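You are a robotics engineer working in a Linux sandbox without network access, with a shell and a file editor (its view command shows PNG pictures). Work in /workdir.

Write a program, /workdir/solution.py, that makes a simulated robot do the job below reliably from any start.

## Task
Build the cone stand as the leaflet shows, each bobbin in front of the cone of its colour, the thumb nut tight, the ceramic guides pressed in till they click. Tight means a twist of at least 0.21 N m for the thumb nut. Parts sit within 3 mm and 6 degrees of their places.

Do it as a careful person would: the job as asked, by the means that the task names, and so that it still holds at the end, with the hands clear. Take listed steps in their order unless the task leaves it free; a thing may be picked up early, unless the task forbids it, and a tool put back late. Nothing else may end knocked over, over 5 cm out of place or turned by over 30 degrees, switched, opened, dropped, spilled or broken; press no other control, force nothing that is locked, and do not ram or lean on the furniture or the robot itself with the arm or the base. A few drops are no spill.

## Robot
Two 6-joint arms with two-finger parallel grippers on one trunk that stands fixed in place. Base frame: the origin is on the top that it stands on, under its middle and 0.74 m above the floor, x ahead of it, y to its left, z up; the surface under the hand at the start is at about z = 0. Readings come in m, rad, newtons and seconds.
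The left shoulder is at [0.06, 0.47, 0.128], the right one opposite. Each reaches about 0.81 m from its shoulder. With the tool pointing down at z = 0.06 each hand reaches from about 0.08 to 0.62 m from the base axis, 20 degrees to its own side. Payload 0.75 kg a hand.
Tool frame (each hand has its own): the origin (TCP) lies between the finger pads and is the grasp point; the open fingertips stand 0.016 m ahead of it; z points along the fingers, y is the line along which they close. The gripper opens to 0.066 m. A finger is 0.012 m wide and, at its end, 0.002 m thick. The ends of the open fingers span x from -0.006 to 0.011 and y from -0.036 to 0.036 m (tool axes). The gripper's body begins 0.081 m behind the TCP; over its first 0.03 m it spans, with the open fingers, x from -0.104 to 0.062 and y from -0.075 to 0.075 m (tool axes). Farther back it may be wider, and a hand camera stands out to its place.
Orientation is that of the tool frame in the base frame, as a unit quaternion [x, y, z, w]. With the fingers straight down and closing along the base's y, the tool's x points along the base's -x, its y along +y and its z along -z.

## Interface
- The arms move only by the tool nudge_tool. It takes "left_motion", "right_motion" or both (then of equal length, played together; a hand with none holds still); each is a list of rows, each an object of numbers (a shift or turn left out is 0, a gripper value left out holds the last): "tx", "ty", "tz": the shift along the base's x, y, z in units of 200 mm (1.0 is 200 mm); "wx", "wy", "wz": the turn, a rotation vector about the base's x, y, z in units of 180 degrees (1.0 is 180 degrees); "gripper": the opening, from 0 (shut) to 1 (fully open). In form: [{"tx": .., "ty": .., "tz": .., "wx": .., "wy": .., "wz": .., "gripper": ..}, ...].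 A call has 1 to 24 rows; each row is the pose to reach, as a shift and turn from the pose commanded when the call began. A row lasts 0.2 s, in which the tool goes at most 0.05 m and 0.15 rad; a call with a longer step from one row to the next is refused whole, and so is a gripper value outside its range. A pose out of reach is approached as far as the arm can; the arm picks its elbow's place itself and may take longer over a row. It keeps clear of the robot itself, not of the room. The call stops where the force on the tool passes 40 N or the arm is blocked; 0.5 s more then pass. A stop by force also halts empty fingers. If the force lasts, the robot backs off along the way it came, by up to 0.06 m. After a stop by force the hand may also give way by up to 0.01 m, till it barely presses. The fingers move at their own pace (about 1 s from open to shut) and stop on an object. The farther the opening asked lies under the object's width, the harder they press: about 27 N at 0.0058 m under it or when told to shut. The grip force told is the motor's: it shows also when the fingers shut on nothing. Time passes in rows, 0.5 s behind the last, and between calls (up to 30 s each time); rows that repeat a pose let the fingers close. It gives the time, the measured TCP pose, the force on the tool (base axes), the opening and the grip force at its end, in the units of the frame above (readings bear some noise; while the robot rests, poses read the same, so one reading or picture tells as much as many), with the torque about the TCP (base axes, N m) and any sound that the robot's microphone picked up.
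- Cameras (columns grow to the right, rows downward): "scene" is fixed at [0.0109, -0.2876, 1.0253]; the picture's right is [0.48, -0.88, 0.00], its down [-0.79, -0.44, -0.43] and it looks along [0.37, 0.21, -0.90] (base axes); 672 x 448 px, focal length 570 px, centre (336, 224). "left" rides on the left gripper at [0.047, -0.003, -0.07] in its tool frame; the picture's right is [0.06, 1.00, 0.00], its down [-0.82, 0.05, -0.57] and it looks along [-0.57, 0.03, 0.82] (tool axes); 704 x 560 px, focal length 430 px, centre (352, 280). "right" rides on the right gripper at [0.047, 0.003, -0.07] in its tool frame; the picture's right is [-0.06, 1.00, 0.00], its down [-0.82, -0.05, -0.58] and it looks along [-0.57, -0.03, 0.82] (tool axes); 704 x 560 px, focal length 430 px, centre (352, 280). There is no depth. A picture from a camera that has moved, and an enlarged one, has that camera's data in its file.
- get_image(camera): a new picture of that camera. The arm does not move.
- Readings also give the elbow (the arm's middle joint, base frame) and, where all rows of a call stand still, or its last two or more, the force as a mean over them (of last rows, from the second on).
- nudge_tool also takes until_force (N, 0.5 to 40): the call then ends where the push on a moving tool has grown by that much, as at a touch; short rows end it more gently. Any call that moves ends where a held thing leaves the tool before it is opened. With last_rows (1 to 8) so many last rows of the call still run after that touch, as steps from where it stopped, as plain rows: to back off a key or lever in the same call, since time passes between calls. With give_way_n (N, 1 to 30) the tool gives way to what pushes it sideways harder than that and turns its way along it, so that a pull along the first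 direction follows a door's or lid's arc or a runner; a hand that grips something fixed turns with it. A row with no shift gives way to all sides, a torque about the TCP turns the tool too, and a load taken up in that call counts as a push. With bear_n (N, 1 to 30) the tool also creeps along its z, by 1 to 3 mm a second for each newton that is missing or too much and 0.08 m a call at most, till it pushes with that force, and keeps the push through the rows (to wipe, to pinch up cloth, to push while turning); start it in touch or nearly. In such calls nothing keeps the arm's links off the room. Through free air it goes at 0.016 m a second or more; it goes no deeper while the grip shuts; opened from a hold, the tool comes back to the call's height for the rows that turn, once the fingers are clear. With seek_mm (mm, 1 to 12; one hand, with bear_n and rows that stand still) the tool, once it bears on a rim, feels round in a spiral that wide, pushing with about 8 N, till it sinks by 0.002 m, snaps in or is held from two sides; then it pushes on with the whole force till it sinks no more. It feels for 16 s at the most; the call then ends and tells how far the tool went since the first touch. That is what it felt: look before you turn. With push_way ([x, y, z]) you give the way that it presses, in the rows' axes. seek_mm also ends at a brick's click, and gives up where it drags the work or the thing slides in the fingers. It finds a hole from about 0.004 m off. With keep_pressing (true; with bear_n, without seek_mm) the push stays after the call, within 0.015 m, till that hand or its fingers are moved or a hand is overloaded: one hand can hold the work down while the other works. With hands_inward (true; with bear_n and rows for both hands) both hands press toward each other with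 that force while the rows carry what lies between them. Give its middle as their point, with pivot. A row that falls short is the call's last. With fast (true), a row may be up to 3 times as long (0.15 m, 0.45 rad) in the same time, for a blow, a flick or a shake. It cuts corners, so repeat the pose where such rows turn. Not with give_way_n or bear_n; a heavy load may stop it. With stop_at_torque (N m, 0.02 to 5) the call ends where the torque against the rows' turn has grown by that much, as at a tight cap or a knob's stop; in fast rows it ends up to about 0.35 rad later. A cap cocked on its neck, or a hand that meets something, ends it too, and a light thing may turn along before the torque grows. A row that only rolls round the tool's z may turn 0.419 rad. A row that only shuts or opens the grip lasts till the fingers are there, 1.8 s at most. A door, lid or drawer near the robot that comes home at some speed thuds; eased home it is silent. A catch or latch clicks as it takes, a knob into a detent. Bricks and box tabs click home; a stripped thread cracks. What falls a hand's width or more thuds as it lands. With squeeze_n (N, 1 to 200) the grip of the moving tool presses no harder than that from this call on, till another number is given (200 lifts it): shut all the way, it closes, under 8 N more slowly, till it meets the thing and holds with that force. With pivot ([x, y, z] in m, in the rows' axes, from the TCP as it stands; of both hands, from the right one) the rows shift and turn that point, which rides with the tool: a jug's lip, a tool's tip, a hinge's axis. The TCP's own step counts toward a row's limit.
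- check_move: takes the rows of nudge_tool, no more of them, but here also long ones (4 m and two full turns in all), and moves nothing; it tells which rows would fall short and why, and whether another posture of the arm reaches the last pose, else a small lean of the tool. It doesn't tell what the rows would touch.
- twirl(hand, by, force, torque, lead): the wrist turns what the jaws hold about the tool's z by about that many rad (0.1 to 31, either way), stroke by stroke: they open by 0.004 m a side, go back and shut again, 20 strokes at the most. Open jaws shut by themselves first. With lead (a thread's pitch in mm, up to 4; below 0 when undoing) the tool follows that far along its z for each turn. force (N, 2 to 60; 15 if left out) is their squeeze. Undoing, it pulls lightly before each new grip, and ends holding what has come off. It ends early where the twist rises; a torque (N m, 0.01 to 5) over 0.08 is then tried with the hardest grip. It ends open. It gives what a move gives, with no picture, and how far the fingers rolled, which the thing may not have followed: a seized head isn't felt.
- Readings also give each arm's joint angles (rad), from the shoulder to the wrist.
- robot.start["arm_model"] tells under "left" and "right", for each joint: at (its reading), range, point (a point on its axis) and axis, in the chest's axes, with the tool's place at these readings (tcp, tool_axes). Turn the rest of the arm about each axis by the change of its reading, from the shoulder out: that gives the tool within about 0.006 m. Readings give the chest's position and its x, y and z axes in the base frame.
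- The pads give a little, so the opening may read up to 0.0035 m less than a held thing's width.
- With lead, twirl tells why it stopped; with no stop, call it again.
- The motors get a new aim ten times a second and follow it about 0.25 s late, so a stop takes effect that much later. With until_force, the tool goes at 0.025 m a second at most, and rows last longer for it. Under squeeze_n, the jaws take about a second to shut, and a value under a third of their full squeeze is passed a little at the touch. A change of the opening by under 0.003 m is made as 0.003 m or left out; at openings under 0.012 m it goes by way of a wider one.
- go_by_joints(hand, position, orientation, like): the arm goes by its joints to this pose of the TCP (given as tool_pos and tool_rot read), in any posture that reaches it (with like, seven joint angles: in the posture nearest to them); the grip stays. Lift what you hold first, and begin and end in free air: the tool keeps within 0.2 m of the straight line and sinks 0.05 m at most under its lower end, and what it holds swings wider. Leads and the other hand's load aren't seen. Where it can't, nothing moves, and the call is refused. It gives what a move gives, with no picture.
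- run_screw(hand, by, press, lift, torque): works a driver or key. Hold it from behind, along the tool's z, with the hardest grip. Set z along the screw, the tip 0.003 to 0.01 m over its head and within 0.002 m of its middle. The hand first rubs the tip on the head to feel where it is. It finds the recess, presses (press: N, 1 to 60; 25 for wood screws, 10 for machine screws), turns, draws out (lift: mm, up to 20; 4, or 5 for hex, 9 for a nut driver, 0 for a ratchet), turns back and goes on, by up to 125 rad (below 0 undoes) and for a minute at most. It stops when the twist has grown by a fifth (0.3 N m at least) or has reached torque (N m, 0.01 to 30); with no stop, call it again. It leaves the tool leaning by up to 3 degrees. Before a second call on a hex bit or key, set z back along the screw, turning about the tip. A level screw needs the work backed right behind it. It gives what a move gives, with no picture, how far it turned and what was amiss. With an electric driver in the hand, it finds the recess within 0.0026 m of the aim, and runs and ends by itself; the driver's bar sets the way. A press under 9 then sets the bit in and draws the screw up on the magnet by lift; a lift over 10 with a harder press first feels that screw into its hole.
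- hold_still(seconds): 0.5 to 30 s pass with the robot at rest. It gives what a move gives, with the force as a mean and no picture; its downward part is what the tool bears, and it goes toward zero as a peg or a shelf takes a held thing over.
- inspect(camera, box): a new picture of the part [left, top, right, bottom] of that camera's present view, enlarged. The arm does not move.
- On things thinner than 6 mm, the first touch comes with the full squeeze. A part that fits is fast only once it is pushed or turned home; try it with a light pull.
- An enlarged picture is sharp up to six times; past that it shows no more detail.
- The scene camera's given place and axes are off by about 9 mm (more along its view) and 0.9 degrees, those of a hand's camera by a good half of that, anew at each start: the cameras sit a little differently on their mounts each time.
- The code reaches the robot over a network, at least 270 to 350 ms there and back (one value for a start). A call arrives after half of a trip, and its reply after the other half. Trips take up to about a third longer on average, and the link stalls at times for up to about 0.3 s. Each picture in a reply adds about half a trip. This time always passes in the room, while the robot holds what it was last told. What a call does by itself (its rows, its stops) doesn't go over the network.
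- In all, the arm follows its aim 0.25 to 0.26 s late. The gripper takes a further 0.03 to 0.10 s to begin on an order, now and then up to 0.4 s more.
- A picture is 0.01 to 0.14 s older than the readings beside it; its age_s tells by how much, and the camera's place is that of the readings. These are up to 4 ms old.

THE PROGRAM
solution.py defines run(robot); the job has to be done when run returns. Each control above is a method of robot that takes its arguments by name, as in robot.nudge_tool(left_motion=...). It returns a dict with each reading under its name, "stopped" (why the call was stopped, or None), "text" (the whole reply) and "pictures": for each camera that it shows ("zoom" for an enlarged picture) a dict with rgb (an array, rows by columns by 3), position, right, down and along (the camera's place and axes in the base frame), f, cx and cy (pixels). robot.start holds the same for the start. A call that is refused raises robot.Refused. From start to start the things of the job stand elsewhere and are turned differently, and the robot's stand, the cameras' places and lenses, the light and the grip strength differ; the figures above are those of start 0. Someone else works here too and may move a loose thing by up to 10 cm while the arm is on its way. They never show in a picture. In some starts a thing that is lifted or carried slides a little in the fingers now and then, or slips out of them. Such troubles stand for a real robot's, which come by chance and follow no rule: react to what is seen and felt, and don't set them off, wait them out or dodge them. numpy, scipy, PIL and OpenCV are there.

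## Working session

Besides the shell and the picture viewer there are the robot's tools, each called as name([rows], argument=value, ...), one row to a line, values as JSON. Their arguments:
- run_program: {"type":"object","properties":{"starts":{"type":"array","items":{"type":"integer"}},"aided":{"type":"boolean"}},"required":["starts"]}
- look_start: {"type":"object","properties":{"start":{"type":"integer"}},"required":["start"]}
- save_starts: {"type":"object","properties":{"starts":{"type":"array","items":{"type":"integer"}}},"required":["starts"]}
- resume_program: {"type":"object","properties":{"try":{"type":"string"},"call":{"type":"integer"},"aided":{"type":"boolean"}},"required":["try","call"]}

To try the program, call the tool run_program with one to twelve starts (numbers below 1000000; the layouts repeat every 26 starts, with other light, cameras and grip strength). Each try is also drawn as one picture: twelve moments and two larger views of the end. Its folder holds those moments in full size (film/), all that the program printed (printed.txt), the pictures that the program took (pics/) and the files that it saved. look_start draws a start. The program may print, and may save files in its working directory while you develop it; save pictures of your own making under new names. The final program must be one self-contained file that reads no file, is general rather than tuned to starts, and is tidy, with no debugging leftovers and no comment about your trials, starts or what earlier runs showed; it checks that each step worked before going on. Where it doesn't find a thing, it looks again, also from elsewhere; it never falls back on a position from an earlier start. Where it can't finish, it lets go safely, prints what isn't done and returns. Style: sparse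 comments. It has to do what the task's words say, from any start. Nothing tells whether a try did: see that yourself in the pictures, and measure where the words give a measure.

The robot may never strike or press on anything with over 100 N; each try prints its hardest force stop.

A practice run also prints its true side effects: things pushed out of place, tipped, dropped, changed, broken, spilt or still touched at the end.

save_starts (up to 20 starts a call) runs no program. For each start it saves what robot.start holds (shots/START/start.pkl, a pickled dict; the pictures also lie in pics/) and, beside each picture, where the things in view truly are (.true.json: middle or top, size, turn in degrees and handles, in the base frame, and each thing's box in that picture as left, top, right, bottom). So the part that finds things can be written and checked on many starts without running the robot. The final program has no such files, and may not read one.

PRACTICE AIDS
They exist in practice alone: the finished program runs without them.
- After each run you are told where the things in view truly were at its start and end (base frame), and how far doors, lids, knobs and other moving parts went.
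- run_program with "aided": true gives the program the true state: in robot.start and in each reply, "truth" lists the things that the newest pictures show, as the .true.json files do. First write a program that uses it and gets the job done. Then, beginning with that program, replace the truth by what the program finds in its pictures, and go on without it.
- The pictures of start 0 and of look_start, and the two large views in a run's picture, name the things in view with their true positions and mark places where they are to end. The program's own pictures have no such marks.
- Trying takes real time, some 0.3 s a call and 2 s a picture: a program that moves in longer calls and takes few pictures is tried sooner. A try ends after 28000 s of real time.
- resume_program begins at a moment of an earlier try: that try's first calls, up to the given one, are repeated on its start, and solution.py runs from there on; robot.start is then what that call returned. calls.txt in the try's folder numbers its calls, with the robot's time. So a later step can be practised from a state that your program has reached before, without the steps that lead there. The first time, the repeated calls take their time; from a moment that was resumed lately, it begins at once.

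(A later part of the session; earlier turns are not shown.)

```bash
cd /workdir && cat src/e_arm.py src/g_hands.py
```

```text
# ---------------------------------------------------------------- arms

class Trouble(Exception):
    """A step did not go as planned."""


class NoWay(Trouble):
    """A move cannot be made; nothing has moved."""


class Lost(Exception):
    """The job cannot go on."""


class Lag:
    """Learns by how much each joint trails its aim: an offset of the command, each joint's sag and its friction."""

    OFFSET = np.repeat([5 * MM, 0.012], 3) ** 2
    SAG = (np.array([2, 10, 5, 3, 4, 2]) * 1e-3) ** 2
    FRICTION = (np.array([1, 5, 2, 1, 1, 1]) * 1e-3) ** 2

    def __init__(self):
        self.x = np.r_[np.zeros(12), np.array([2.5, 17, 7, 2, 4, 3]) * 1e-3]
        self.P = np.diag(np.r_[self.OFFSET, self.SAG, self.FRICTION])

    @staticmethod
    def terms(T, J, way):
        inverse = np.linalg.inv(J)
        return np.hstack([inverse[:, :3], inverse[:, 3:] @ T[:3, :3], np.eye(6), np.diag(way)])

    def lead(self, T, J, way):
        return self.terms(T, J, way) @ self.x

    def wander(self, share):
        self.P += share * np.diag(np.r_[np.zeros(6), self.SAG, 0.5 * self.FRICTION])

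    def restart(self):
        """After a stop the robot's command is the measured pose."""
        self.x[:6] = self.P[:6] = self.P[:, :6] = 0
        self.P[:6, :6] = 0.3 * np.diag(self.OFFSET)
        self.wander(0.5)

    def learn(self, T, J, way, trailed, stuck):
        H, scatter = self.terms(T, J, way), np.linalg.inv(J) * np.repeat([0.7 * MM, 0.005], 3)
        noise = scatter @ scatter.T + np.diag((0.3 * self.x[12:] * stuck) ** 2)
        gain = self.P @ H.T @ np.linalg.inv(H @ self.P @ H.T + noise)
        self.x += gain @ np.clip(trailed - H @ self.x, -0.03, 0.03)
        self.x[12:] = np.clip(self.x[12:], 1e-3, 0.03)
        self.P -= gain @ H @ self.P


class Arm(Frame):
    """One arm. Its error as a frame is that of its joint readings; `hand` takes up what these don't explain."""

    JOINTS = [0, 1, 3, 4, 5, 6]
    FULL = 0.066
    SLACK = doubt(0.8, 0.15)

    def __init__(self, robot, belief, name):
        self.robot, self.name = robot, name
        model, chest = robot.start['arm_model'][name], np.array(robot.start['chest position'])
        self.limits = np.array(model['range'])[self.JOINTS]
        self.points = np.array(model['point'])[self.JOINTS] + chest
        self.axes = unit(np.array(model['axis'])[self.JOINTS])
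        self.home = pose(model['tcp'] + chest, Rotation.from_matrix(np.transpose(model['tool_axes'])).as_matrix())
        self.q = self.q_home = np.array(model['at'])[self.JOINTS]
        self.shoulder = self.points[1]
        self.offset, self.lag = np.zeros(6), Lag()
        J = self.jacobian(self.q)[:3]
        self.prior = np.linalg.inv(np.eye(6) / (3 * DEG) ** 2 + J.T @ J / (5 * MM) ** 2)
        super().__init__(belief, None, np.eye(4), self.prior)
        self.mount = inv(self.home) @ camera_pose(robot.start['pictures'][name])
        self.hand = Frame(belief, self, np.eye(4), self.SLACK)
        self.camera = Frame(belief, self.hand, self.mount, doubt(6, 0.5))
        self.fingers = Thing(belief, 'fingers')
        self.fingers.put(self.hand.T, doubt(0.3, 0.2), self.hand)
        self.load, self.parked, self.snaps = None, False, 0
        self.read(robot.start)
        self.command = self.fk(self.q)

    @property
    def T(self):
        return self.fk(self.q + self.offset)

    @property
    def tool(self):
        return self.hand.T

    def motion(self, point):
        M = np.zeros((6, len(self.belief.P)))
        M[:, self.slot] = self.jacobian(self.q + self.offset, point)
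        return M

    def correct(self, step):
        self.offset = self.offset + step

    def chain(self, q):
        T, origins, axes = np.eye(4), [], []
        for p, a, turn in zip(self.points, self.axes, q - self.q_home):
            origins.append(T[:3, :3] @ p + T[:3, 3])
            axes.append(T[:3, :3] @ a)
            R = rot(a * turn)
            T = T @ pose(p - R @ p, R)
        return T @ self.home, np.array(origins), np.array(axes)

    def fk(self, q):
        return self.chain(q)[0]

    def tool_at(self, q):
        return self.fk(q + self.offset) @ self.hand.local

    def jacobian(self, q, point=None):
        T, origins, axes = self.chain(q)
        return np.vstack([np.cross(axes, (T[:3, 3] if point is None else point) - origins).T, axes.T])

    def ik(self, T, q):
        for _ in range(25):
            now, origins, axes = self.chain(q)
            e = gap(T, now)
            if norm(e) < 1e-5:
                return q
            J = np.vstack([np.cross(axes, now[:3, 3] - origins).T, axes.T])
            step = np.linalg.solve(J.T @ J + 1e-5 * np.eye(6), J.T @ e)
            q = q + step * min(1, 0.5 / norm(step))
        return None

    def stretch(self, T):
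        """How far the wrist stands from the shoulder."""
        return norm(T[:3, 3] - 0.2 * T[:3, 2] - self.shoulder)

    def bearing(self, point):
        return float(np.arctan2(point[1] - self.shoulder[1], point[0] - self.shoulder[0]))

    def joints_for(self, T, seed=None):
        """The readings at which the tool truly stands at T, or None where it can't."""
        if self.stretch(T) > 0.592:
            return None
        if seed is None:
            seed = np.array([0, 0.2, 1.2, 0, 1.7, 0])
            seed[0] = self.q_home[0] + self.axes[0, 2] * (self.bearing(T[:3, 3] - 0.2 * T[:3, 2]) - self.bearing(self.home[:3, 3]))
            now, _, axes = self.chain(seed)
            seed[5] = rotvec(turn_onto(T[:3, 2], now[:3, 2]) @ T[:3, :3] @ now[:3, :3].T) @ axes[5]
        q = self.ik(T @ inv(self.hand.local), seed + self.offset)
        if q is None:
            return None
        q = q - self.offset
        low, high = self.limits[:, 0] + 0.05, self.limits[:, 1] - 0.05
        low[2], high[2], low[4] = 0.4, 2.7, 0.25
        return q if (q > low).all() and (q < high).all() else None

    def line(self, goal, q=None, step=0.03, turn=0.1):
        """Joint readings along a straight line to the goal, or None where it leaves the arm's reach."""
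        q = self.q if q is None else q
        start, path = self.tool_at(q), []
        d = gap(goal, start)
        n = int(max(1, np.ceil(norm(d[:3]) / step), np.ceil(norm(d[3:]) / turn)))
        for i in range(1, n + 1):
            q = self.joints_for(shifted(start, d * i / n), q)
            if q is None:
                return None
            path.append(q)
        return path

    def stand_at(self, q):
        kept = np.exp(-norm(q - self.q) / 0.8 - 0.003)
        self.hand.local = shifted(np.eye(4), gap(self.hand.local, np.eye(4)) * kept)
        self.hand.fade(kept, (1 - kept ** 2) * self.SLACK)
        self.q = q

    def read(self, reply):
        key = self.name + '_'
        T = pose(reply[key + 'tool_pos'], Rotation.from_quat(reply[key + 'tool_rot']).as_matrix())
        coarse = np.array(reply[key + 'joint angles'])[self.JOINTS]
        weight = np.r_[np.full(3, 1 / 0.1e-3), np.full(3, 1 / 0.7e-3)]
        J = self.jacobian(coarse) * weight[:, None]
        self.stand_at(coarse + np.linalg.solve(J.T @ J + np.eye(6) / 1e-3 ** 2, J.T @ (gap(T, self.fk(coarse)) * weight)))
        self.opening = reply[key + 'opening']
        self.force = np.array(reply.get(key + 'mean force', reply[key + 'ft_force']))
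        self.twist = float(np.array(reply[key + 'torque']) @ T[:3, 2])
        self.snaps += any(word in str(reply.get('heard')) for word in ('snap', 'click'))

    def view(self, picture):
        q = self.ik(camera_pose(picture) @ inv(self.mount), self.q)
        self.stand_at(self.q if q is None else q)
        self.fingers.shape = finger_shape(self.opening)
        return View(picture, self.camera)

    def hide_fingers(self, view):
        mask = np.zeros((view.h, view.w), np.uint8)
        for side in (-1, 1):
            uv = view.project(apply(self.fingers.T, finger_points(FINGER_OUTLINE, self.opening, side) * MM))
            cv2.fillPoly(mask, [np.rint(uv).astype(np.int32)], 1)
            cv2.polylines(mask, [np.rint(uv).astype(np.int32)], True, 1, int(3 + view.f / 70))
        view.blocked = mask > 0
        return view

    def send(self, aims, grip=None, **options):
        """Plays joint aims as rows. Returns why it stopped, or None."""
        poses, last = [], self.command
        for q in aims:
            T = self.fk(q)
            d = gap(T, last)
            n = int(max(1, np.ceil(norm(d[:3]) / 0.049), np.ceil(norm(d[3:]) / 0.147)))
            poses += [shifted(last, d * i / n) for i in range(1, n + 1)]
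            last = T
        while poses:
            rows = []
            for T in poses[:24]:
                d = gap(T, self.command)
                if rows and norm(d[3:]) > 2.9:
                    break
                rows.append(dict(zip(('tx', 'ty', 'tz', 'wx', 'wy', 'wz'), map(float, np.r_[d[:3] / 0.2, d[3:] / np.pi]))))
                if grip is not None:
                    rows[-1]['gripper'] = float(np.clip(grip / self.FULL, 0, 1))
            stopped = self.play(rows, poses[len(rows) - 1], **options)
            poses = poses[len(rows):]
            if stopped:
                return stopped
        return None

    def play(self, rows, command, **options):
        try:
            reply = self.robot.nudge_tool(**{self.name + '_motion': rows}, **options)
        except self.robot.Refused as refusal:
            raise Trouble(f'a move of the {self.name} arm was refused: {refusal}')
        self.read(reply)
        self.command, self.parked = command, False
        if reply['stopped']:
            self.command = self.fk(self.q)
            self.lag.restart()
        return reply['stopped']

    def swing(self, q):
        """Lets the robot find its own way by the joints."""
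        T = self.fk(q)
        try:
            self.read(self.robot.go_by_joints(hand=self.name, position=T[:3, 3].tolist(), like=np.insert(q, 2, 0).tolist(),
                                              orientation=Rotation.from_matrix(T[:3, :3]).as_quat().tolist()))
        except self.robot.Refused as refusal:
            raise Trouble(f'the {self.name} arm is stuck: {refusal}')
        self.command = self.fk(self.q)
        self.lag.restart()

    def grip(self, opening, **options):
        self.play([{'gripper': float(np.clip(opening / self.FULL, 0, 1))}] * 2, self.command, **options)

    def holds(self, part):
        give = 9 if part.kind in SQUEEZE else 4.5
        return -give < self.opening / MM - HOLDS[part.kind][1] < 3.5

    def led(self, q, way):
        return q + self.lag.lead(self.fk(q), self.jacobian(q), way)

    def follow(self, path, grip=None, learn=True, idle=0.0, **options):
        """Follows joint readings, leading each joint by its lag, but for those that turn less than `idle` in all.
        Learns from the move unless it is one in touch."""
        aims, way, before = [], np.zeros(6), self.q
        busy = np.ptp([before] + path, axis=0) >= idle
        for q0, q in zip([before] + path, path):
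            way = np.where(busy & (np.abs(q - q0) > 2e-4), np.clip((q - q0) / 1.5e-3, -1, 1), way)
            aims.append(self.led(q, way))
        stopped = self.send(aims + [aims[-1], self.led(path[-1], 0.5 * way)], grip, **options)
        self.lag.wander(0.015 + 0.3 * min(norm((self.q - before)[:5]), 1.5))
        if learn and not stopped:
            stuck = np.abs(self.q - before) < 1e-3
            self.lag.learn(self.fk(self.q), self.jacobian(self.q), way, aims[-1] - self.q, stuck)
        if self.load and ('left the tool' in str(stopped) or not self.holds(self.load)):
            raise Trouble(f'the {self.load.kind} slipped in the fingers')
        return stopped

    def go(self, goal, step=0.03, **options):
        path = self.line(goal, step=step, turn=3.3 * step)
        if path is None:
            raise NoWay(f'the {self.name} arm cannot reach {np.round(goal[:3, 3], 3)}')
        return self.follow(path, **options)

    def settle(self, goal, across=0.8 * MM, tries=4):
        for _ in range(tries):
            d = gap(goal, self.tool)
            if norm(d[:2]) < across and abs(d[2]) < 1.5 * across and norm(d[3:]) < 0.8 * DEG:
                break
            self.go(goal, 0.015)
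# ---------------------------------------------------------------- moving about

def raised(T, height):
    return pose(EZ * height) @ T


class Hands(Eyes):
    """Finds free ways for the hands and what they hold."""

    REST_LEVEL = 0.26

    def __init__(self, robot):
        super().__init__(robot)
        self.pole = unit(np.array(robot.start['pictures']['scene']['position']) - 0.08 * EZ)
        self.aimed, self.barred = np.eye(4), []

    def fixed_room(self, P):
        """How far each point is from the camera's pole, the arms' feet and the leaflet."""
        up = P - 0.08 * EZ
        over2 = np.maximum(up[:, 2], 0) ** 2
        pole = np.sqrt(np.einsum('ij,ij->i', up, up) - np.maximum(up @ self.pole, 0) ** 2 + 1e-9) - 0.03
        foot = np.sqrt(P[:, 0] ** 2 + P[:, 1] ** 2 + over2) - 0.05
        x, y, _ = self.left.shoulder
        feet = np.sqrt((P[:, 0] - x) ** 2 + (np.abs(P[:, 1]) - y) ** 2 + over2) - 0.11
        leaflet = (self.back - P[:, 0]) * np.cos(27 * DEG) + P[:, 2] * np.sin(27 * DEG)
        return np.minimum(np.minimum(pole, foot), np.minimum(feet, leaflet))

    def level_at(self, x, y):
        for thing, top in [(self.base, PLATE_TOP)] + [(tray, TRAY_TOP) for tray in self.trays.values()]:
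            if thing.known and (np.abs(apply(inv(thing.T), (x, y, 0))[:2]) < thing.shape.high[:2]).all():
                return thing.T[2, 3] + top * MM
        return 0.0

    def ill_luck(self, T):
        """How often the hand has had trouble when it came this way."""
        return sum(norm(T[:2, 3] - B[:2, 3]) < 0.03 and np.trace(T[:3, :3].T @ B[:3, :3]) > 2.85 for B in self.barred)

    def room(self, P, margin=0.0, ignore=()):
        """How far points keep from the fixed and the known things, beyond a margin; 30 mm at the most."""
        margin = margin + np.zeros(len(P))
        least = min(0.03, (np.minimum(self.fixed_room(P), P[:, 2]) - margin).min())
        columns = np.ascontiguousarray(P.T)
        low, high, widest = columns.min(1), columns.max(1), margin.max()
        for thing in self.known():
            T, shape = thing.T, thing.shape
            middle = T[:3, :3] @ shape.centre + T[:3, 3]
            if thing not in ignore and np.maximum(low - middle, middle - high).max() - shape.radius - widest < least:
                local = T[:3, :3].T @ (columns - T[:3, 3:])
                near = np.maximum(shape.low[:, None] - local, local - shape.high[:, None]).max(0) - margin < least
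                if near.any():
                    least = min(least, (shape.distance(local.T[near]) - margin[near]).min())
        return least

    def hand_room(self, arm, T, opening, ignore=(), q=None):
        P, margin = hand_points(opening)
        P = apply(T, P)
        if q is not None:
            joints = arm.chain(q)[1]
            P = np.vstack([P, np.linspace(joints[2], T[:3, 3] - 0.2 * T[:3, 2], 10)])
            margin = np.r_[margin, np.full(10, 0.045)]
        return self.room(P, margin, (*ignore, arm.load))

    def way_room(self, arm, q, opening):
        T = arm.tool_at(q)
        room = self.hand_room(arm, T, opening, q=q)
        if arm.load:
            room = min(room, self.room(apply(T @ arm.load.local, arm.load.shape.skin), ignore=[arm.load]))
        return room

    def lifted(self, arm, q, level):
        """A way straight up to a level, drawn in towards the shoulder where the arm is too short."""
        T = arm.tool_at(q)
        if level <= T[2, 3]:
            return [q]
        inwards = unit((arm.shoulder - T[:3, 3]) * (1, 1, 0))
        for pull in (0, 0.015, 0.03, 0.06, 0.1):
            path = arm.line(pose(inwards * pull + EZ * (level - T[2, 3])) @ T, q)
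            if path:
                return [q] + path
        return None

    def leg(self, arm, q, level, aside):
        path = self.lifted(arm, q, level)
        if path and any(aside):
            more = arm.line(pose(aside) @ arm.tool_at(path[-1]), path[-1])
            return more and path + path[-1:] + more
        return path

    def route(self, arm, goal, opening, wanted=0.016):
        """Up, across and down again, as low as leaves room; with a step aside where that is needed."""
        ends = [self.way_room(arm, q, opening) for q in (arm.q, goal)]
        best, lowest = (-1.0, None), min(arm.tool[2, 3], arm.tool_at(goal)[2, 3])
        inwards = np.sign(arm.shoulder[1])
        for aside, level in product(((0, 0, 0), (0.05, 0, 0), (0, 0.06 * inwards, 0), (-0.05, 0, 0)), np.arange(lowest, 0.37, 0.025)):
            up, down = self.leg(arm, arm.q, level, aside), self.leg(arm, goal, level, aside)
            if not up or not down:
                continue
            d = gap(arm.tool_at(down[-1]), arm.tool_at(up[-1]))
            n = int(max(1, np.ceil(norm(d[:3]) / 0.03), np.ceil(np.abs(down[-1] - up[-1]).max() / 0.11)))
            across = list(np.linspace(up[-1], down[-1], n + 1)[1:])
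            needs = [(q, min([wanted] + [ends[0] + 0.004 * (i + 1)] * (len(up) == 1) + [ends[1] + 0.004 * (n - i - 1)] * (len(down) == 1)))
                     for i, q in enumerate(across)]
            needs += [(q, min(end - MM, wanted / 2)) for leg, end in zip((up, down), ends) for q in leg[1:]]
            spare = 1.0
            for q, need in needs:
                spare = min(spare, self.way_room(arm, q, opening) - need)
                if spare < best[0] + 0.1 * MM:
                    break
            else:
                best = spare, up[1:] + up[1:][-1:] + across + down[::-1][:-1] + down[:len(down) > 1]
                if spare > -0.1 * MM:
                    break
        if best[0] < -wanted / 2:
            raise NoWay(f'no free way for the {arm.name} hand')
        return best[1]

    def travel(self, arm, goal, opening=None):
        opening, q = None if arm.load else opening, arm.joints_for(goal)
        if q is None:
            raise NoWay(f'the {arm.name} arm cannot reach {np.round(goal[:3, 3], 3)}')
        self.aimed = goal
        stopped = arm.follow(self.route(arm, q, max(arm.opening, opening or 0)), opening)
        if stopped:
            raise Trouble(f'the {arm.name} hand was stopped on its way: {stopped}')
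        if np.abs(arm.q - q).max() > 0.15:
            self.lift(arm, 0.1)
            arm.swing(arm.joints_for(self.rest_pose(arm)))
            raise Trouble(f'the {arm.name} hand did not get where it was sent')

    def lift(self, arm, height, opening=None):
        for share in (1, 0.6, 0.3):
            path = self.lifted(arm, arm.q, arm.tool[2, 3] + share * height)
            if path:
                return arm.follow(path, opening)
        return None

    def rest_pose(self, arm):
        return pose(arm.shoulder * (1, 0.9, 0) + (0.17, 0, self.REST_LEVEL), hand_axes(0.0))

    def park(self, arm):
        if not arm.parked:
            self.travel(arm, self.rest_pose(arm), arm.FULL)
            arm.parked = True

    def use(self, arm):
        """Gets the other arm out of the way."""
        self.park(self.left if arm is self.right else self.right)

    def viewpoints(self, arm, target, distance):
        """Free poses from which the camera has the target well before it, the handiest first."""
        poses, others = [], [Body(t.shape, t.T) for t in self.known() if not t.large and norm(t.middle - target) > 0.015]
        for turn in np.array([0, -30, 30, -60, 60, -90, 90]) * DEG:
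            for tilt in np.array([0, 15, 30]) * DEG:
                R = hand_axes(0.6 * arm.bearing(target) + turn, tilt)
                eye = target - R @ (-np.sin(20 * DEG), 0, np.cos(20 * DEG)) * distance
                T = pose(eye - R @ arm.camera.local[:3, 3], R)
                if 0.27 < arm.stretch(T) < 0.575 and T[0, 3] > 0.08:
                    hidden = first_hit(others, eye, (target - eye)[None])[0] < 0.95
                    poses.append((abs(turn) + 2 * tilt + 2 * hidden + self.ill_luck(T), T))
        for _, T in sorted(poses, key=lambda p: p[0]):
            q = arm.joints_for(T)
            if q is not None and self.way_room(arm, q, arm.FULL) > 0.02:
                yield T
```

```bash
cd /workdir && cat src/b_parts.py src/f_eyes.py; cat dev/x2.py dev/hook.py
```

```text
# ---------------------------------------------------------------- the kit, in mm

TRAY_TOP, PLATE_TOP = 9, 14.1
BOSSES, PINS, SOCKET = ((-68, 10), (68, 10)), ((-26, -45), (26, -45)), (0, 10)


def block(x, y, half, top):
    return Box((x - half, y - half, TRAY_TOP), (x + half, y + half, top), 0.7, (1, 0.7, 0.7))


def peg(x, y, radius, top):
    return Lathe([(0, TRAY_TOP, 0), (radius, TRAY_TOP, 0), (radius, top, 0), (0, top, 0)], (x, y, 0))


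def base_shape():
    z, y, wall, hole = PLATE_TOP, SOCKET[1], 14.3, 7.3
    boss = [(5.25, z, 0), (15, z, 0.5), (13, 31.5, 0.7), (12.5, 32, 0), (5.85, 32, 0), (5.25, 31.4, 1)]
    pin = [(0, z, 0), (2.6, z, 0.3), (2.6, 29, 0), (1.7, 30, 0.5), (0, 30, 0)]
    return Shape(Box((-120, -65, 1), (120, 65, z), 4.6, (1, 0, 0.3)),
                 *[Lathe(boss, (*at, 0)) for at in BOSSES], *[Lathe(pin, (*at, 0)) for at in PINS],
                 Box((-wall, y - wall, z), (-hole, y + wall, 42), 0.8), Box((hole, y - wall, z), (wall, y + wall, 42), 0.8),
                 Box((-hole, y - wall, z), (hole, y - hole, 42), 0.8), Box((-hole, y + hole, z), (hole, y + wall, 42), 0.8),
                 marks=[Box((-118.6, -63.6, 0), (118.6, 63.6, 1), 0, (0, 0, 0.5))])


def turned(*profile):
    return Shape(Lathe(profile))


def circle(radius, x, y, z):
    return Lathe([(radius, z, 1), (radius, z, 0)], (x, y, 0))


SHAPES = {
    'base': base_shape(),
    'left tray': Shape(Box((-120, -125, 0), (120, 125, TRAY_TOP), 1), block(0, -90, 13.6, 31), block(80, -90, 13.6, 31),
                       *[peg(x, y, 4, 14) for x, y in ((0, -5), (0, 85), (-78, 48), (-78, 105), (85, -5), (85, 85))],
                       peg(-82, -96, 12, 17), peg(-82, -18, 12, 17)),
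    'right tray': Shape(Box((-125, -120, 0), (115, 120, TRAY_TOP), 1), block(75, -70, 16.6, 39),
                        block(0, 25, 9, 18), block(0, 80, 9, 18),
                        *[Box((-100, y - 5, TRAY_TOP), (-50, y + 5, 17), 0.7) for y in (-35, 35)],
                        peg(0, -30, 2, 14), peg(0, -85, 2, 14), peg(70, 75, 3, 14), peg(70, 5, 7.5, 17)),
    'spindle': turned((0, 0, 0), (4, 0, 0.5), (5, 1, 0.5), (5, 104, 0.7), (4, 105, 1), (0, 105, 0)),
    'dish': turned((5.55, 0, 0.5), (27, 0, 0.5), (29, 2, 1), (29, 11, 1), (26.2, 11, 0.5), (26.2, 4.1, 0.3), (5.55, 4.1, 0.5)),
    'felt': turned((6.4, 0, 0), (23.3, 0, 0), (24, 0.7, 1), (24, 5.3, 1), (23.3, 6, 0.2), (6.4, 6, 0.2), (5.7, 5.3, 1), (5.7, 0.7, 0)),
    'holder': turned((6.2, 0, 0.3), (13.6, 0, 0), (14, 0.4, 1), (9.55, 35.3, 1), (8.8, 36, 0.3), (6.25, 36, 0.2), (5.5, 35.25, 1),
                     (5.5, 0.7, 0.7)),
    'cone': turned((14, 0, 0), (23, 0, 0), (25.2, 1.6, 0.5), (18.4, 69.8, 0.4), (16, 73, 0.3), (10.05, 73, 1), (9.05, 82, 1),
                   (6.3, 82, 1)),
    'bobbin': turned((3.05, 0, 0), (13, 0, 0.6), (13, 1.1, 0.4), (12.2, 1.1, 0.6), (12.2, 9.85, 0), (13, 9.85, 0.7), (13, 11, 0.7),
                     (11.7, 11, 1), (6, 11, 1), (3.05, 11, 0.7)),
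    'mast': Shape(Box((-7, -7, 0), (7, 7, 200), 0.3, (1, 1, 1)), Box((-5, -5, 200), (5, 5, 207.4), 0.1, (1, 1, 0.5)),
                  Lathe([(0, 207.4, 0), (3.9, 207.4, 0), (3.9, 223.2, 0.3), (2.95, 224.2, 1), (0, 224.2, 0)])),
    'guide arm': Shape(Box((-82, -12, 0), (82, 12, 9), 0.4, (1, 1, 1)),
                       marks=[circle(5.35, -68, 0, 9), circle(5.35, 68, 0, 9), Box((-5.7, -5.7, 9), (5.7, 5.7, 9), 0, (1, 1, 1))]),
    'washer': turned((5, 0, 0), (11.6, 0, 0), (12, 0.4, 1), (12, 3.6, 1), (11.6, 4, 0.5), (4.95, 4, 0.5), (4.5, 3.55, 1), (4.5, 0.4, 0)),
    'nut': turned((4.3, 0, 0), (10, 0, 0.5), (10, 6.4, 0), (15.9, 7, 1), (15.9, 17.6, 1), (15.3, 18.2, 0.3), (5, 18.2, 0.3), (4.3, 17.5, 1)),
    'guide': turned((2, 0, 0.5), (3.9, 0, 0.5), (4.65, 0.7, 1), (4.65, 7, 0.3), (8, 7, 1), (8, 15, 1), (7, 16, 0.4), (4, 16, 0.5),
                    (1.95, 13.1, 0.5)),
}

# Where each part belongs on its tray: kind, x, y, height of its foot, turn in degrees.
TRAYS = {
    'left tray': [('spindle', 0, -90, 9, 0), ('spindle', 80, -90, 9, 0), ('dish', 0, -5, 9, 0), ('dish', 0, 85, 9, 0),
                  ('felt', -82, -96, 17, 0), ('felt', -82, -18, 17, 0), ('holder', -78, 48, 9, 0),
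                  ('holder', -78, 105, 9, 0), ('cone', 85, -5, 9, 0), ('cone', 85, 85, 9, 0)],
    'right tray': [('bobbin', 0, -30, 9, 0), ('bobbin', 0, -85, 9, 0), ('mast', 75, -70, 9, 0), ('guide arm', -75, 0, 17, 90),
                   ('washer', 70, 5, 17, 0), ('nut', 70, 75, 9, 0), ('guide', 0, 25, 11, 0), ('guide', 0, 80, 11, 0)],
}

# Log colours beside the trays' wood: brightness, red less green, blue less green.
WOOD = np.array([5.1, 0.13, -0.31])
THREAD = {'brown': (-1.09, 0.35, -0.33), 'blue': (-1.12, -0.33, 0.61)}
COLOURS = {
    'base': {'olive': (-0.25, -0.02, -0.1)}, 'left tray': {'wood': (0, 0, 0)}, 'right tray': {'wood': (0, 0, 0)},
    'spindle': {'steel': (-0.45, -0.02, 0.08)}, 'mast': {'steel': (-0.55, -0.08, 0.14)},
    'dish': {'black': (-1.13, -0.09, 0.24)}, 'felt': {'red': (-0.8, 1.04, 0.12)}, 'holder': {'white': (-0.25, -0.04, 0.08)},
    'cone': THREAD, 'bobbin': {'brown': (-0.66, 0.16, -0.07), 'blue': (-0.62, -0.28, 0.47)},
    'guide arm': {'steel': (-0.04, -0.1, 0.22)}, 'washer': {'brass': (-0.77, 0.16, -0.56)},
    'nut': {'black': (-1.18, -0.08, 0.19)}, 'guide': {'white': (0.04, -0.06, 0.17)},
}

# The tilts, in degrees, at which a loose thing can rest.
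TILTS = {'holder': (0, 97.1), 'guide': (0, 62, 90, 180), 'cone': (0, 95.5), 'spindle': (0, 90), 'mast': (0, 90),
         'dish': (0, 90, 180), 'nut': (0, 50, 90, 180), 'bobbin': (0, 90)}
# Too slender to stand free: how deep each stands in its block.
SLENDER = {'spindle': 22, 'mast': 30}
# How far either way to try the heading of a large thing.
HEADINGS = {'base': 90, 'left tray': 30, 'right tray': 30}


# How a part is held: height of the fingertips on it, its width there, and the turn after which it repeats (0: round).
HOLDS = {'bobbin': (5, 26, 0), 'spindle': (62, 10, 0), 'dish': (6.5, 58, 0), 'felt': (3, 48, 0), 'holder': (22, 22.5, 0),
         'cone': (55, 39.8, 0), 'mast': (155, 14, 90), 'guide arm': (4, 24, 180), 'washer': (2, 24, 0), 'nut': (9, 32, 0),
         'guide': (11, 15.8, 0)}
UPTURNED = {'guide': 9, 'nut': 13, 'dish': 4.5}
SQUEEZE = {'felt': 5}
PITCH = 1.25 * MM


def resting(shape, heading, tilt, x, y, level):
    """The pose at which a shape rests on a level with its middle over x, y."""
    R = rot(EZ * heading) @ rot(EY * tilt)
    middle = R @ shape.centre
    return pose((x - middle[0], y - middle[1], level - (shape.skin @ R[2]).min()), R)


# One finger in tool axes, y counted outwards from its tip's inner face.
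FINGER_BACK = ((-21, 5.4, -39.4), (-1.4, 0, 16.7), (9.3, 0, 16.7))
FINGER_FRONT = ((9.9, 0.6, 13.7), (19.4, 22.8, -35))
FINGER_OUTLINE = ((-26, 6.7, -53.4), (-1.4, 0, 16.7), (9.3, 0, 16.7), (9.9, 0.6, 13.7), (19.4, 22.8, -35), (19.4, 90, -35), (-26, 160, -53.4))
TIP = np.array([4, 0, 15]) * MM


def finger_points(points, opening, side):
    return (np.array(points, float) + EY * opening / 2 / MM) * (1, side, 1)


def finger_shape(opening):
    return Shape(marks=[Wire(*finger_points(line, opening, side)) for line in (FINGER_BACK, FINGER_FRONT) for side in (-1, 1)])


BODY_POINTS = np.vstack([Box(low, high).skin(13 * MM) for low, high in (
    ((-38, -75, -111), (38, 75, -81)), ((-108, -28, -165), (-38, 28, -83)),
    ((30, -14, -100), (64, 14, -62)), ((-40, -45, -215), (40, 45, -111)))])
FINGER_POINTS = np.array([(x, y, 16.7 - s) for s in (0, 3, 6, 10, 15, 21, 28, 36, 45, 55, 65, 75, 85)
                          for x in spaced(-1.4 - 0.35 * s, 9.3 + 0.2 * s, 4 + s / 8)
                          for y in spaced(0.096 * s, 2 + 0.42 * s, 4 + s / 8)])


def hand_points(opening):
    """Points on the gripper in tool axes, and the room that each should be given."""
    P = np.vstack([BODY_POINTS] + [finger_points(FINGER_POINTS, opening, side) * MM for side in (-1, 1)])
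    return P, np.clip(0.07 * (10 * MM - P[:, 2]), 0, 7 * MM)
# ---------------------------------------------------------------- looking

class Eyes:
    """Keeps the belief in step with what the hand cameras show."""

    def __init__(self, robot):
        self.robot, self.belief = robot, Belief()
        self.left, self.right = self.arms = [Arm(robot, self.belief, name) for name in ('left', 'right')]
        self.things, self.back = [], 0.495
        self.wood = {arm.camera: WOOD for arm in self.arms}
        self.base = self.add('base')
        self.trays = {arm: self.add(arm.name + ' tray') for arm in self.arms}

    def add(self, kind):
        self.things.append(Thing(self.belief, kind))
        return self.things[-1]

    def known(self):
        return [t for t in self.things if t.known]

    def picture(self, arm, box=None):
        if box is None:
            return self.robot.get_image(camera=arm.name)['pictures'][arm.name]
        return self.robot.inspect(camera=arm.name, box=[int(v) for v in box])['pictures']['zoom']

    def look(self, arm, box=None):
        return arm.hide_fingers(arm.view(self.picture(arm, box)))

    def arm_of(self, view):
        return next(arm for arm in self.arms if arm.camera is view.camera)

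    def zoom(self, view, point, size):
        """An enlarged picture of what lies round a point of this view."""
        view.T = view.camera.T
        half = np.clip(size * view.f / norm(point - view.T[:3, 3]) / view.h, 0.09, 0.5) * np.array([view.w, view.h])
        middle = np.clip(view.project(point), half, (view.w, view.h) - half)
        return self.look(self.arm_of(view), np.r_[middle - half, middle + half])

    def compare(self, view, things, absent=()):
        """A fit of these things to the view; other known things only hide them."""
        L, G = self.belief.factor(np.vstack([f.motion(f.T[:3, 3]) for f in [view.camera, *things]]))
        bodies = [Body(t.shape, t.T, L[6 * i + 6:6 * i + 12]) for i, t in enumerate(things)]
        bodies += [Body(t.shape, t.T, traced=False) for t in self.known() if t not in things and t not in absent]
        view.T = view.camera.T
        fit = Fit(view, bodies, L[:6])
        fit.gain = G
        return fit

    def accept(self, fit):
        self.belief.update(fit.gain, fit.z, fit.cov)
        fit.view.T = fit.view.camera.T

    def find_fingers(self, arm, picture):
        fit = self.compare(arm.view(picture), [arm.fingers]).solve(14, 0.85)
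        if fit.score > 0.75:
            self.accept(fit)
        return fit.score > 0.75

    def colour_of(self, fit, thing, body):
        """The likeliest of the thing's colours and how well it is met."""
        tones = surface_tones(fit.view, fit.bodies, body) - self.wood[fit.view.camera]
        if len(tones) < 5:
            return thing.colour, None
        colours = COLOURS[thing.kind]
        name = min(colours, key=lambda name: norm((tones.mean(0) - colours[name])[1:]))
        return name, float(np.quantile(likeness(tones, thing.kind, name), 0.7))

    def in_view(self, view, thing):
        P = apply(thing.T, thing.shape.skin[::3])
        return (view.clear(view.project(P)) & ((P - view.T[:3, 3]) @ view.T[:3, 2] > 0.02)).mean()

    def vagueness(self, view, thing):
        """By how much the thing may stand elsewhere, as the camera sees it."""
        H = (thing.motion(thing.middle) - view.camera.motion(thing.middle))[:3]
        return float(np.sqrt(np.trace(H @ self.belief.P @ H.T)))

    def sift(self, view, things, tries):
        """Fits the things, leaving out those that don't show. Returns the fit, those in it and the rest."""
        least = {t: 0.55 if t.large and self.vagueness(view, t) > 4 * MM else 0.4 for t in things}
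        missing = []
        while things:
            fit = self.compare(view, things, missing).solve(tries, 0.65)
            poor = [t for t, b in zip(things, fit.bodies) if not self.convincing(fit, t, b, least[t]) and b.seen > 8]
            if not poor:
                return fit, things, missing
            missing += poor
            things = [t for t in things if t not in poor]
        return None, [], missing

    def track(self, view):
        """Fits known things to the view. Returns those that it shows and those that are not where they were."""
        view.T = view.camera.T
        shares = {t: self.in_view(view, t) for t in self.known()}
        slivers = [t for t in shares if t.large and shares[t] < 0.15 and self.vagueness(view, t) > 3 * MM]
        things = [t for t in shares if shares[t] > 0.02 and not any(t.rides_on(s) for s in slivers)]
        anchors = [t for t in things if t.large and shares[t] > 0.25]
        result = self.sift(view, things, 3)
        supports = np.array([t.support for t in anchors])
        if (supports < 0.55).any():
            before = self.belief.P.copy()
            self.doubt_all(view, anchors)
            wide = self.sift(view, things, 5)
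            gains = np.array([t.support for t in anchors]) - supports
            if gains.sum() > 0.15 and (supports + gains)[gains.argmax()] > 0.62:
                result = wide
            else:
                self.belief.P = before
        fit, things, missing = result
        if fit:
            self.accept(fit)
            self.note_wood(fit, things)
        view.T = view.camera.T
        return [t for i, t in enumerate(things) if fit.bodies[i].seen > 8], missing

    def doubt_all(self, view, anchors):
        """Allows for an earlier misfit of the arm or of the large things."""
        arm = self.arm_of(view)
        arm.loosen(0.15 * arm.prior)
        for thing in anchors:
            thing.loosen(doubt((6, 6, 0.5), (0.1, 0.1, 2)))

    def recheck(self, view, thing, slack):
        """Lets a thing move within the slack where it then fits the view clearly better."""
        near = self.compare(view, [thing]).solve()
        before = self.belief.P.copy()
        thing.loosen(slack)
        far = self.compare(view, [thing]).solve(1 if near.score > 0.75 else 5, 0.7)
        if far.score > max(near.score + 0.07, 0.5):
            self.accept(far)
        else:
            self.belief.P = before

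    def convincing(self, fit, thing, body, least):
        colour, met = self.colour_of(fit, thing, body)
        grain = 3 * max(fit.view.floor - 0.015, 0)
        thing.support = body.support + grain + (0 if met is None else 0.3 * min(met - 0.5, 0))
        if thing.support > least + 0.1 and thing.colour is None:
            thing.colour = colour
        return thing.support > least and (thing.colour in (None, colour) or thing.fitted or thing.parent is self.arm_of(fit.view).hand)

    def note_wood(self, fit, things):
        for thing, body in zip(things, fit.bodies):
            if thing in self.trays.values():
                tones = surface_tones(fit.view, fit.bodies, body, 14)
                if len(tones) > 30:
                    self.wood[fit.view.camera] = np.median(tones, 0)
def side_cam(job,target,heading=-75,dist=.2):
    L=job.left
    for tilt in (50,40,30):
        R=hand_axes(heading*DEG,tilt*DEG); eye=target-R@np.array([-np.sin(27*DEG),0,np.cos(27*DEG)])*dist
        T=pose(eye-R@L.camera.local[:3,3],R)
        if L.joints_for(T) is not None: job.travel(L,T,L.FULL); return
    raise Exception('no view')
def run(robot):
    job=restore(robot,'/workdir/runs/032_start173/ck/0533_guide0.pkl')
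    seat=Seat(job.placed['guide arm',0],-68,0,2,7,1.5); g=job.part_for('guide',0)
    g.put(seat.at(.0015),doubt(.5,1),seat.parent); g.fitted=True
    for a in job.arms:
        a.read(robot.start); a.command=a.fk(a.q); a.lag.restart(); a.load=None
    side_cam(job,g.middle); v=job.look(job.left); job.track(v)
    go=Arm.go; n=[0]
    def spy(self,goal,*a,**k):
        s=go(self,goal,*a,**k)
        if self is job.right and self.opening<.003:
            z=job.zoom(v,g.at(z=14),.022); n[0]+=1; cv2.imwrite(f'side{n[0]:02d}.png',z.rgb[::-1,::-1,::-1])
        return s
    Arm.go=spy
    job.press(job.right,g,seat)
"""development only: logging, overlays and checkpoints"""
import os,pickle,time,sys,builtins,traceback
_LOG=open('log.txt','w')
def say(*a):
    builtins.print(*[np.round(x,2) if isinstance(x,(np.ndarray,float)) else x for x in a],file=_LOG,flush=True)
_N=[0]
def print(*a):
    builtins.print(f'[{_N[0]}]',*a,flush=True); say('!!',*a)
class Rec:
    def __init__(s,robot): s.r=robot; s.start=robot.start; s.Refused=robot.Refused; s.n=0
    def __getattr__(s,name):
        f=getattr(s.r,name)
        def call(**k):
            r=f(**k); s.n+=1; _N[0]=s.n
            if r.get('truth'): s.truth=r['truth']
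            if r['stopped'] or r.get('heard'):
                msg=f">> {name} {str(r['stopped'])[:75]} {r.get('heard')}"
                if 'torque grew' in msg or r.get('heard')=='snap': say(s.n,msg)
                else: print(msg)
            return r
        return call
    def __getstate__(s): return {'n':s.n}
    def __setstate__(s,d): s.__dict__.update(d)
def _overlay(view,fit,text):
    im=(255*(view.rgb[:,:,::-1]/255.)**.8).astype(np.uint8)
    if fit is not None and hasattr(fit,'uv'):
        for p,mm in zip(fit.uv,fit.match): cv2.circle(im,(int(p[0]*16),int(p[1]*16)),14,(0,255,0) if mm>.5 else (255,0,255),-1,cv2.LINE_AA,4)
    im=np.ascontiguousarray(im[::-1,::-1]); cv2.putText(im,text,(4,18),0,.55,(0,255,255),1,cv2.LINE_AA); return im
np.set_printoptions(linewidth=200,suppress=True)
os.makedirs('ov',exist_ok=True); os.makedirs('ck',exist_ok=True)
def wrap_method(cls,name):
    def deco(f):
        old=getattr(cls,name); setattr(cls,name,lambda self,*a,**k:f(old,self,*a,**k))
    return deco
@wrap_method(Eyes,'__init__')
def _(old,self,robot): old(self,Rec(robot)); self.last_fit=(0,0)
@wrap_method(Eyes,'picture')
def _(old,self,arm,box=None):
    p=old(self,arm,box); self.pic=self.robot.n
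    cv2.imwrite(f'ov/{self.pic:04d}.jpg',np.ascontiguousarray(p['rgb'][::-1,::-1,::-1]))
    return p
@wrap_method(Eyes,'accept')
def _(old,self,fit):
    old(self,fit); cv2.imwrite(f'ov/{self.pic:04d}.jpg',_overlay(fit.view,fit,f'{self.pic} {fit.score:.2f} z{norm(fit.z):.1f}'))
    self.last_fit=(fit.score,norm(fit.z))
@wrap_method(Eyes,'track')
def _(old,self,view,*a,**k):
    t=time.process_time(); shown,missing=old(self,view,*a,**k)
    say(f'  [{self.pic}] track %.2f z%.1f {time.process_time()-t:.1f}s'%self.last_fit,' '.join(f'{x.kind[:4]}{x.support*100:.0f}' for x in shown),*[f'MISS {x.kind} {x.support:.2f}' for x in missing])
    return shown,missing
@wrap_method(Eyes,'doubt_all')
def _(old,self,view,anchors):
    say(f'  [{self.pic}] wide try',[(a.kind,round(a.support,2)) for a in anchors]); old(self,view,anchors)
@wrap_method(Eyes,'recheck')
def _(old,self,view,thing,slack):
    T=thing.local.copy(); old(self,view,thing,slack); d=gap(thing.local,T)
    if norm(d)>1e-9: say(f'  [{self.pic}] recheck moved',thing.kind,d[:3]*1e3,d[3:]/DEG,'score %.2f'%self.last_fit[0])
@wrap_method(Hunter,'trials')
def _(old,self,view,thing,guesses,slacks):
    t=time.process_time(); r=old(self,view,thing,guesses,slacks)
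    say(f'   [{self.pic}] trials {thing.kind} n{len(guesses)} {time.process_time()-t:.1f}s',[(round(x[0],2),round(angle_between(x[3].bodies[0].T[:3,2],EZ)/DEG)) for x in r[:4]]); return r
@wrap_method(Hunter,'try_part')
def _(old,self,view,thing,point):
    t=time.process_time(); r=old(self,view,thing,point)
    say(f'   [{self.pic}] try_part {thing.kind} at',np.round(point*1e3),f'{time.process_time()-t:.1f}s'); return r
@wrap_method(Hunter,'hunt')
def _(old,self,view,thing,centre,radius,*a,**k):
    if not thing.large: _register(); pickle.dump((self,self.things.index(thing),centre,radius,view.T,self.arm_of(view).name,view.rgb,view.f,view.c),open(f'ck/{self.robot.n:04d}_hunt{self.things.index(thing)}.pk','wb'))
    ok=old(self,view,thing,centre,radius,*a,**k)
    if ok: say(f'  [{self.pic}] FOUND {thing.kind}',np.round(thing.middle*1e3),'tilt',round(angle_between(thing.axis,EZ)/DEG),thing.colour)
    else: say(f'  [{self.pic}] not found {thing.kind}')
    return ok
def _register():
    import types
    m=types.ModuleType('sol'); m.__dict__.update(globals()); sys.modules['sol']=m
    for v in list(globals().values()):
        if isinstance(v,type) and v.__module__==_register.__module__: v.__module__='sol'
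    return m
def checkpoint(job,name):
    _register()
    pickle.dump(job,open(f'ck/{job.robot.n:04d}_{name}.pkl','wb')); say(f'== checkpoint {name} call {job.robot.n} cpu {time.process_time():.0f} {time.strftime("%H:%M:%S")}')
def restore(robot,path):
    _register(); job=pickle.load(open(path,'rb')); n=job.robot.n
    job.robot=Rec(robot); job.robot.n=_N[0]=n
    for a in job.arms: a.robot=job.robot
    for t in job.things: t.shape=SHAPES[t.kind]
    return job
@wrap_method(Planner,'choose')
def _(old,self,part,seat,f):
    t=time.process_time(); r=old(self,part,seat,f); h=r[1][0]
    say(f'plan {part.kind} {r[0].name} {type(r[2]).__name__} tilt {np.arctan2(-h[2,0],-h[2,2])/DEG:.0f} take {heading_of(part.T@h)/DEG:.0f} at',np.round(part.middle*1e3),f'{time.process_time()-t:.1f}s')
    return r
@wrap_method(Arm,'go')
def _(old,self,goal,*a,**k):
    s=old(self,goal,*a,**k); d=gap(self.tool,goal)
    say(f'      {self.robot.n} go miss {np.round(d[:3]*1e3,1)} {np.round(d[3:]/DEG,1)} F {np.round(self.force)} {np.round(self.opening*1e3,1)}'); return s
@wrap_method(Arm,'grip')
def _(old,self,*a,**k):
    old(self,*a,**k); say(f'  {self.robot.n} grip {self.opening*1e3:.1f}')
@wrap_method(Seat,'offset')
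def _(old,self,part):
    o=old(self,part); say(f'    off {np.round(o*1e3,1)} tilt {angle_between(part.axis,self.at()[:3,2])/DEG:.1f}'); return o
@wrap_method(Job,'turn_nut')
def _(old,self,arm,*a,**k):
    s=old(self,arm,*a,**k); say(f'    turn q5 {arm.q[5]:.2f} twist {arm.twist:.2f}'); return s
@wrap_method(Job,'screw_down')
def _(old,self,*a,**k):
    s=old(self,*a,**k); print(f'twist {s:.2f}'); return s
@wrap_method(Job,'step')
def _(old,self,kind,side):
    checkpoint(self,f'{kind}{side}'.replace(' ','')); old(self,kind,side)
@wrap_method(Job,'place_base')
def _(old,self):
    checkpoint(self,'base'); old(self); say('base',self.base.T[:3,3]*1e3,yaw_of(self.base.T)/DEG,self.base_cost(self.base.T))
@wrap_method(Job,'square_up')
def _(old,self):
    checkpoint(self,'square'); old(self)
@wrap_method(Job,'view_of')
def _(old,self,*a,**k):
    v=old(self,*a,**k)
    if not getattr(self,'todo',1): print('skew %.1f'%(wrap(yaw_of(inv(self.base.T)@self.placed['guide arm',0].T),np.pi)/DEG))
    return v
@wrap_method(Job,'audit')
def _(old,self):
    old(self); checkpoint(self,'end')
    for (kind,side),p in self.placed.items():
        d=inv(self.base.T)@p.T; say('final',kind,side,np.round(d[:3,3]*1e3,1),'tilt %.1f yaw %.1f'%(angle_between(d[:3,2],EZ)/DEG,yaw_of(d)/DEG))
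@wrap_method(Handler,'glance')
def _(old,self,arm,thing,*a):
    try: old(self,arm,thing,*a)
    except Trouble:
        _register(); pickle.dump(self,open(f'ck/{self.robot.n:04d}_failed.pkl','wb')); raise
def resume(robot,path):
    job=restore(robot,path)
    try:
        if path.endswith('base.pkl'): job.place_base()
        job.build()
    except (Trouble,Lost) as trouble: print(f'Stopped: {trouble}')
    job.withdraw(); print('undone',job.faults,job.todo)
```

```bash
cd /workdir && for s in runs/032_start*; do echo "== $s"; awk '/checkpoint guide0/{f=1} /checkpoint square/{f=0} f' $s/log.txt | awk '/grip 0\.|grip -0|grip 1\./{p=1} p&&/go miss|snap|!!/{print} /track/{p=0}' | cut -c1-110 | awk '{printf "%s\n",$0}' | grep -v "^$" | tail -n 60 | awk '/snap|!!/{print prev; print $0; getline; print $0} {prev=$0}' | head -12; done
```

```text
== runs/032_start157
      705 go miss [ 2.3 -0.9 25.9] [ 3.  -2.4  0.2] F [ 0.  2. 27.] 0.0
706 >> nudge_tool None snap
      706 go miss [ 2.3 -0.8 29.3] [ 3.4 -2.7  0.2] F [ 1.  6. 33.] 0.0
      756 go miss [-1.3 -1.1  5. ] [ 0.6 -0.1  0.1] F [-1.  1.  1.] 0.0
757 >> nudge_tool None snap
      757 go miss [-3.3  0.8  6.7] [1.1 0.3 0.3] F [ 0.  7. 16.] 0.0
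== runs/032_start158
      590 go miss [-3.6  1.  25.9] [ 3.7 -0.   0. ] F [-2.  0. 29.] 0.0
!! >> nudge_tool stopped in row 12 (right hand): the force on the tool passed its limit at 4 None
      591 go miss [-2.9  1.7 31. ] [ 4.6 -0.3 -0.1] F [ 1. -1.  6.] 0.0
      605 go miss [-3.9  1.3 22. ] [ 3.6 -0.2 -0.1] F [ 2.  3. 30.] 0.0
!! >> nudge_tool stopped in row 10 (right hand): the force on the tool passed its limit at 4 None
      606 go miss [-2.8  0.9 27.5] [ 4.4 -0.3 -0.2] F [ 1. -2.  5.] 0.5
      633 go miss [-4.7  1.7 22.7] [3.5 0.1 0.3] F [-1.  2. 30.] 0.0
634 >> nudge_tool None snap
      634 go miss [-5.   1.7 26. ] [4.1 0.  0.2] F [ 2.  5. 37.] 0.0
      667 go miss [ 2.2  1.2 11.5] [ 1.3 -1.1 -0.2] F [ 1.  2. 12.] 0.0
668 >> nudge_tool None snap
      668 go miss [ 2.5  0.9 15.1] [ 1.8 -1.4 -0. ] F [ 2.  6. 18.] 0.0
== runs/032_start162
      616 go miss [-1.2 -0.8  4.2] [0.6 0.1 0. ] F [-2. -1. -1.] 0.0
617 >> nudge_tool None snap
      617 go miss [-3.5  0.8  6. ] [1.  0.2 0.3] F [-2. -1. 11.] 0.0
      655 go miss [ 0.4  0.2 19.5] [ 2.6 -1.6  0.3] F [ 3.  8. 24.] 0.0
656 >> nudge_tool None snap
      656 go miss [ 1.4 -0.1 22.7] [ 2.8 -2.   0.1] F [-0. -2. 22.] 0.0
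== runs/032_start163
      825 go miss [ 1.1 -3.5  7.8] [ 0.7 -0.6 -0. ] F [ 1. -4. 11.] 0.0
826 >> nudge_tool None snap
      826 go miss [ 1.1 -3.1 10.3] [ 1.1 -0.6 -0.1] F [ 1. -4. 16.] 0.0
      876 go miss [-0.5  1.7 11.2] [ 1.9 -0.3  0.1] F [-1.  1. 14.] 0.0
877 >> nudge_tool None snap
      877 go miss [-0.4  2.  14.6] [ 2.3 -0.2 -0. ] F [ 2.  2. 17.] 0.0
== runs/032_start165
      563 go miss [ 1.1  0.  23.1] [ 2.8 -1.5  0. ] F [ 2.  7. 22.] 0.0
564 >> nudge_tool None snap
      564 go miss [ 1.9  0.2 26.6] [ 3.3 -1.8  0.1] F [ 0.  2. 22.] 0.0
      592 go miss [-1.5 -1.3  5.6] [ 1.  -0.2  0. ] F [1. 4. 7.] 0.0
593 >> nudge_tool None snap
      593 go miss [-3.3 -0.5  7.8] [0.8 0.  0.1] F [-2. -5.  9.] 0.0
== runs/032_start168
      602 go miss [ 1.7 -0.1 17.6] [ 2.3 -1.6 -0.1] F [ 1.  2. 21.] 0.0
603 >> nudge_tool None snap
      603 go miss [ 2.5 -0.5 21.4] [ 2.7 -2.  -0. ] F [ 4.  5. 26.] 0.0
      637 go miss [-1.6  0.9  4.3] [0.8 0.3 0.2] F [-0.  8. 12.] 0.0
638 >> nudge_tool None snap
      638 go miss [-3.2  1.5  6.8] [1.3 0.1 0.4] F [-2.  3. 13.] 0.0
== runs/032_start172
      571 go miss [ 1.6  0.5 11.6] [ 1.6 -1.1  0.1] F [ 2.  4. 15.] 0.0
572 >> nudge_tool None snap
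      572 go miss [ 1.   0.2 15.1] [ 1.7 -1.2  0.1] F [ 2.  3. 16.] 0.0
      601 go miss [-0.6  0.1  4.6] [0.7 0.  0.1] F [1. 7. 7.] 0.0
602 >> nudge_tool None snap
      602 go miss [-3.6  0.6  5.9] [0.9 0.2 0.4] F [-2.  1. 11.] 0.0
== runs/032_start173
      645 go miss [ 0.1 -1.3  4.3] [ 0.4 -0.4  0. ] F [2. 3. 4.] 0.0
646 >> nudge_tool None snap
      646 go miss [ 2.6 -2.7  5.7] [ 0.4 -0.7 -0.3] F [ 4.  3. 16.] 0.0
== runs/032_start177
      530 go miss [-0.1 -0.4  4.9] [ 0.5 -0.5  0. ] F [0. 1. 3.] 0.0
531 >> nudge_tool None snap
      531 go miss [ 2.4 -1.5  6.7] [ 0.5 -0.7 -0.3] F [ 2.  3. 15.] 0.0
      580 go miss [-0.   1.6 27.4] [ 4.  -0.6 -0.2] F [ 4.  6. 26.] 0.0
581 >> nudge_tool None snap
      581 go miss [-0.5  1.1 31.2] [ 4.6 -0.8 -0.1] F [ 3.  7. 28.] 0.0
== runs/032_start178
      587 go miss [ 1.3  0.8 11.3] [ 1.5 -1.2  0.1] F [ 2.  3. 15.] 0.0
588 >> nudge_tool None snap
      588 go miss [ 1.1  0.6 14.7] [ 1.9 -1.2  0.2] F [ 3.  4. 17.] 0.0
      676 go miss [-3.  -0.3 14.7] [ 2.4  0.2 -0.1] F [ 1.  4. 20.] 0.0
677 >> nudge_tool None snap
      677 go miss [-3.6 -0.4 18.1] [ 2.7 -0.   0.2] F [ 0.  1. 21.] 0.0
== runs/032_start179
      594 go miss [-0.8 -1.   4. ] [0.6 0.1 0. ] F [-0.  2.  2.] 0.0
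595 >> nudge_tool None snap
      595 go miss [-3.9  1.3  5.3] [0.9 0.3 0.6] F [-3. -1.  9.] 0.0
      667 go miss [ 1.9  0.2 14.6] [ 1.8 -1.3  0.1] F [ 3.  4. 18.] 0.0
668 >> nudge_tool None snap
      668 go miss [ 2.1  0.3 18.2] [ 2.3 -1.6 -0.1] F [ 2.  4. 19.] 0.0
== runs/032_start181
      602 go miss [ 2.  -1.3 26.2] [ 3.  -2.2 -0.1] F [ 2.  4. 28.] 0.0
603 >> nudge_tool None snap
      603 go miss [ 2.4 -1.8 30. ] [ 3.5 -2.6  0.1] F [ 1.  2. 30.] 0.0
      633 go miss [-0.6 -0.2  4.9] [ 0.8 -0.   0.1] F [ 1.  8. 10.] 0.0
634 >> nudge_tool None snap
      634 go miss [-3.   1.2  6.2] [0.9 0.1 0.5] F [-1.  6. 17.] 0.0
```

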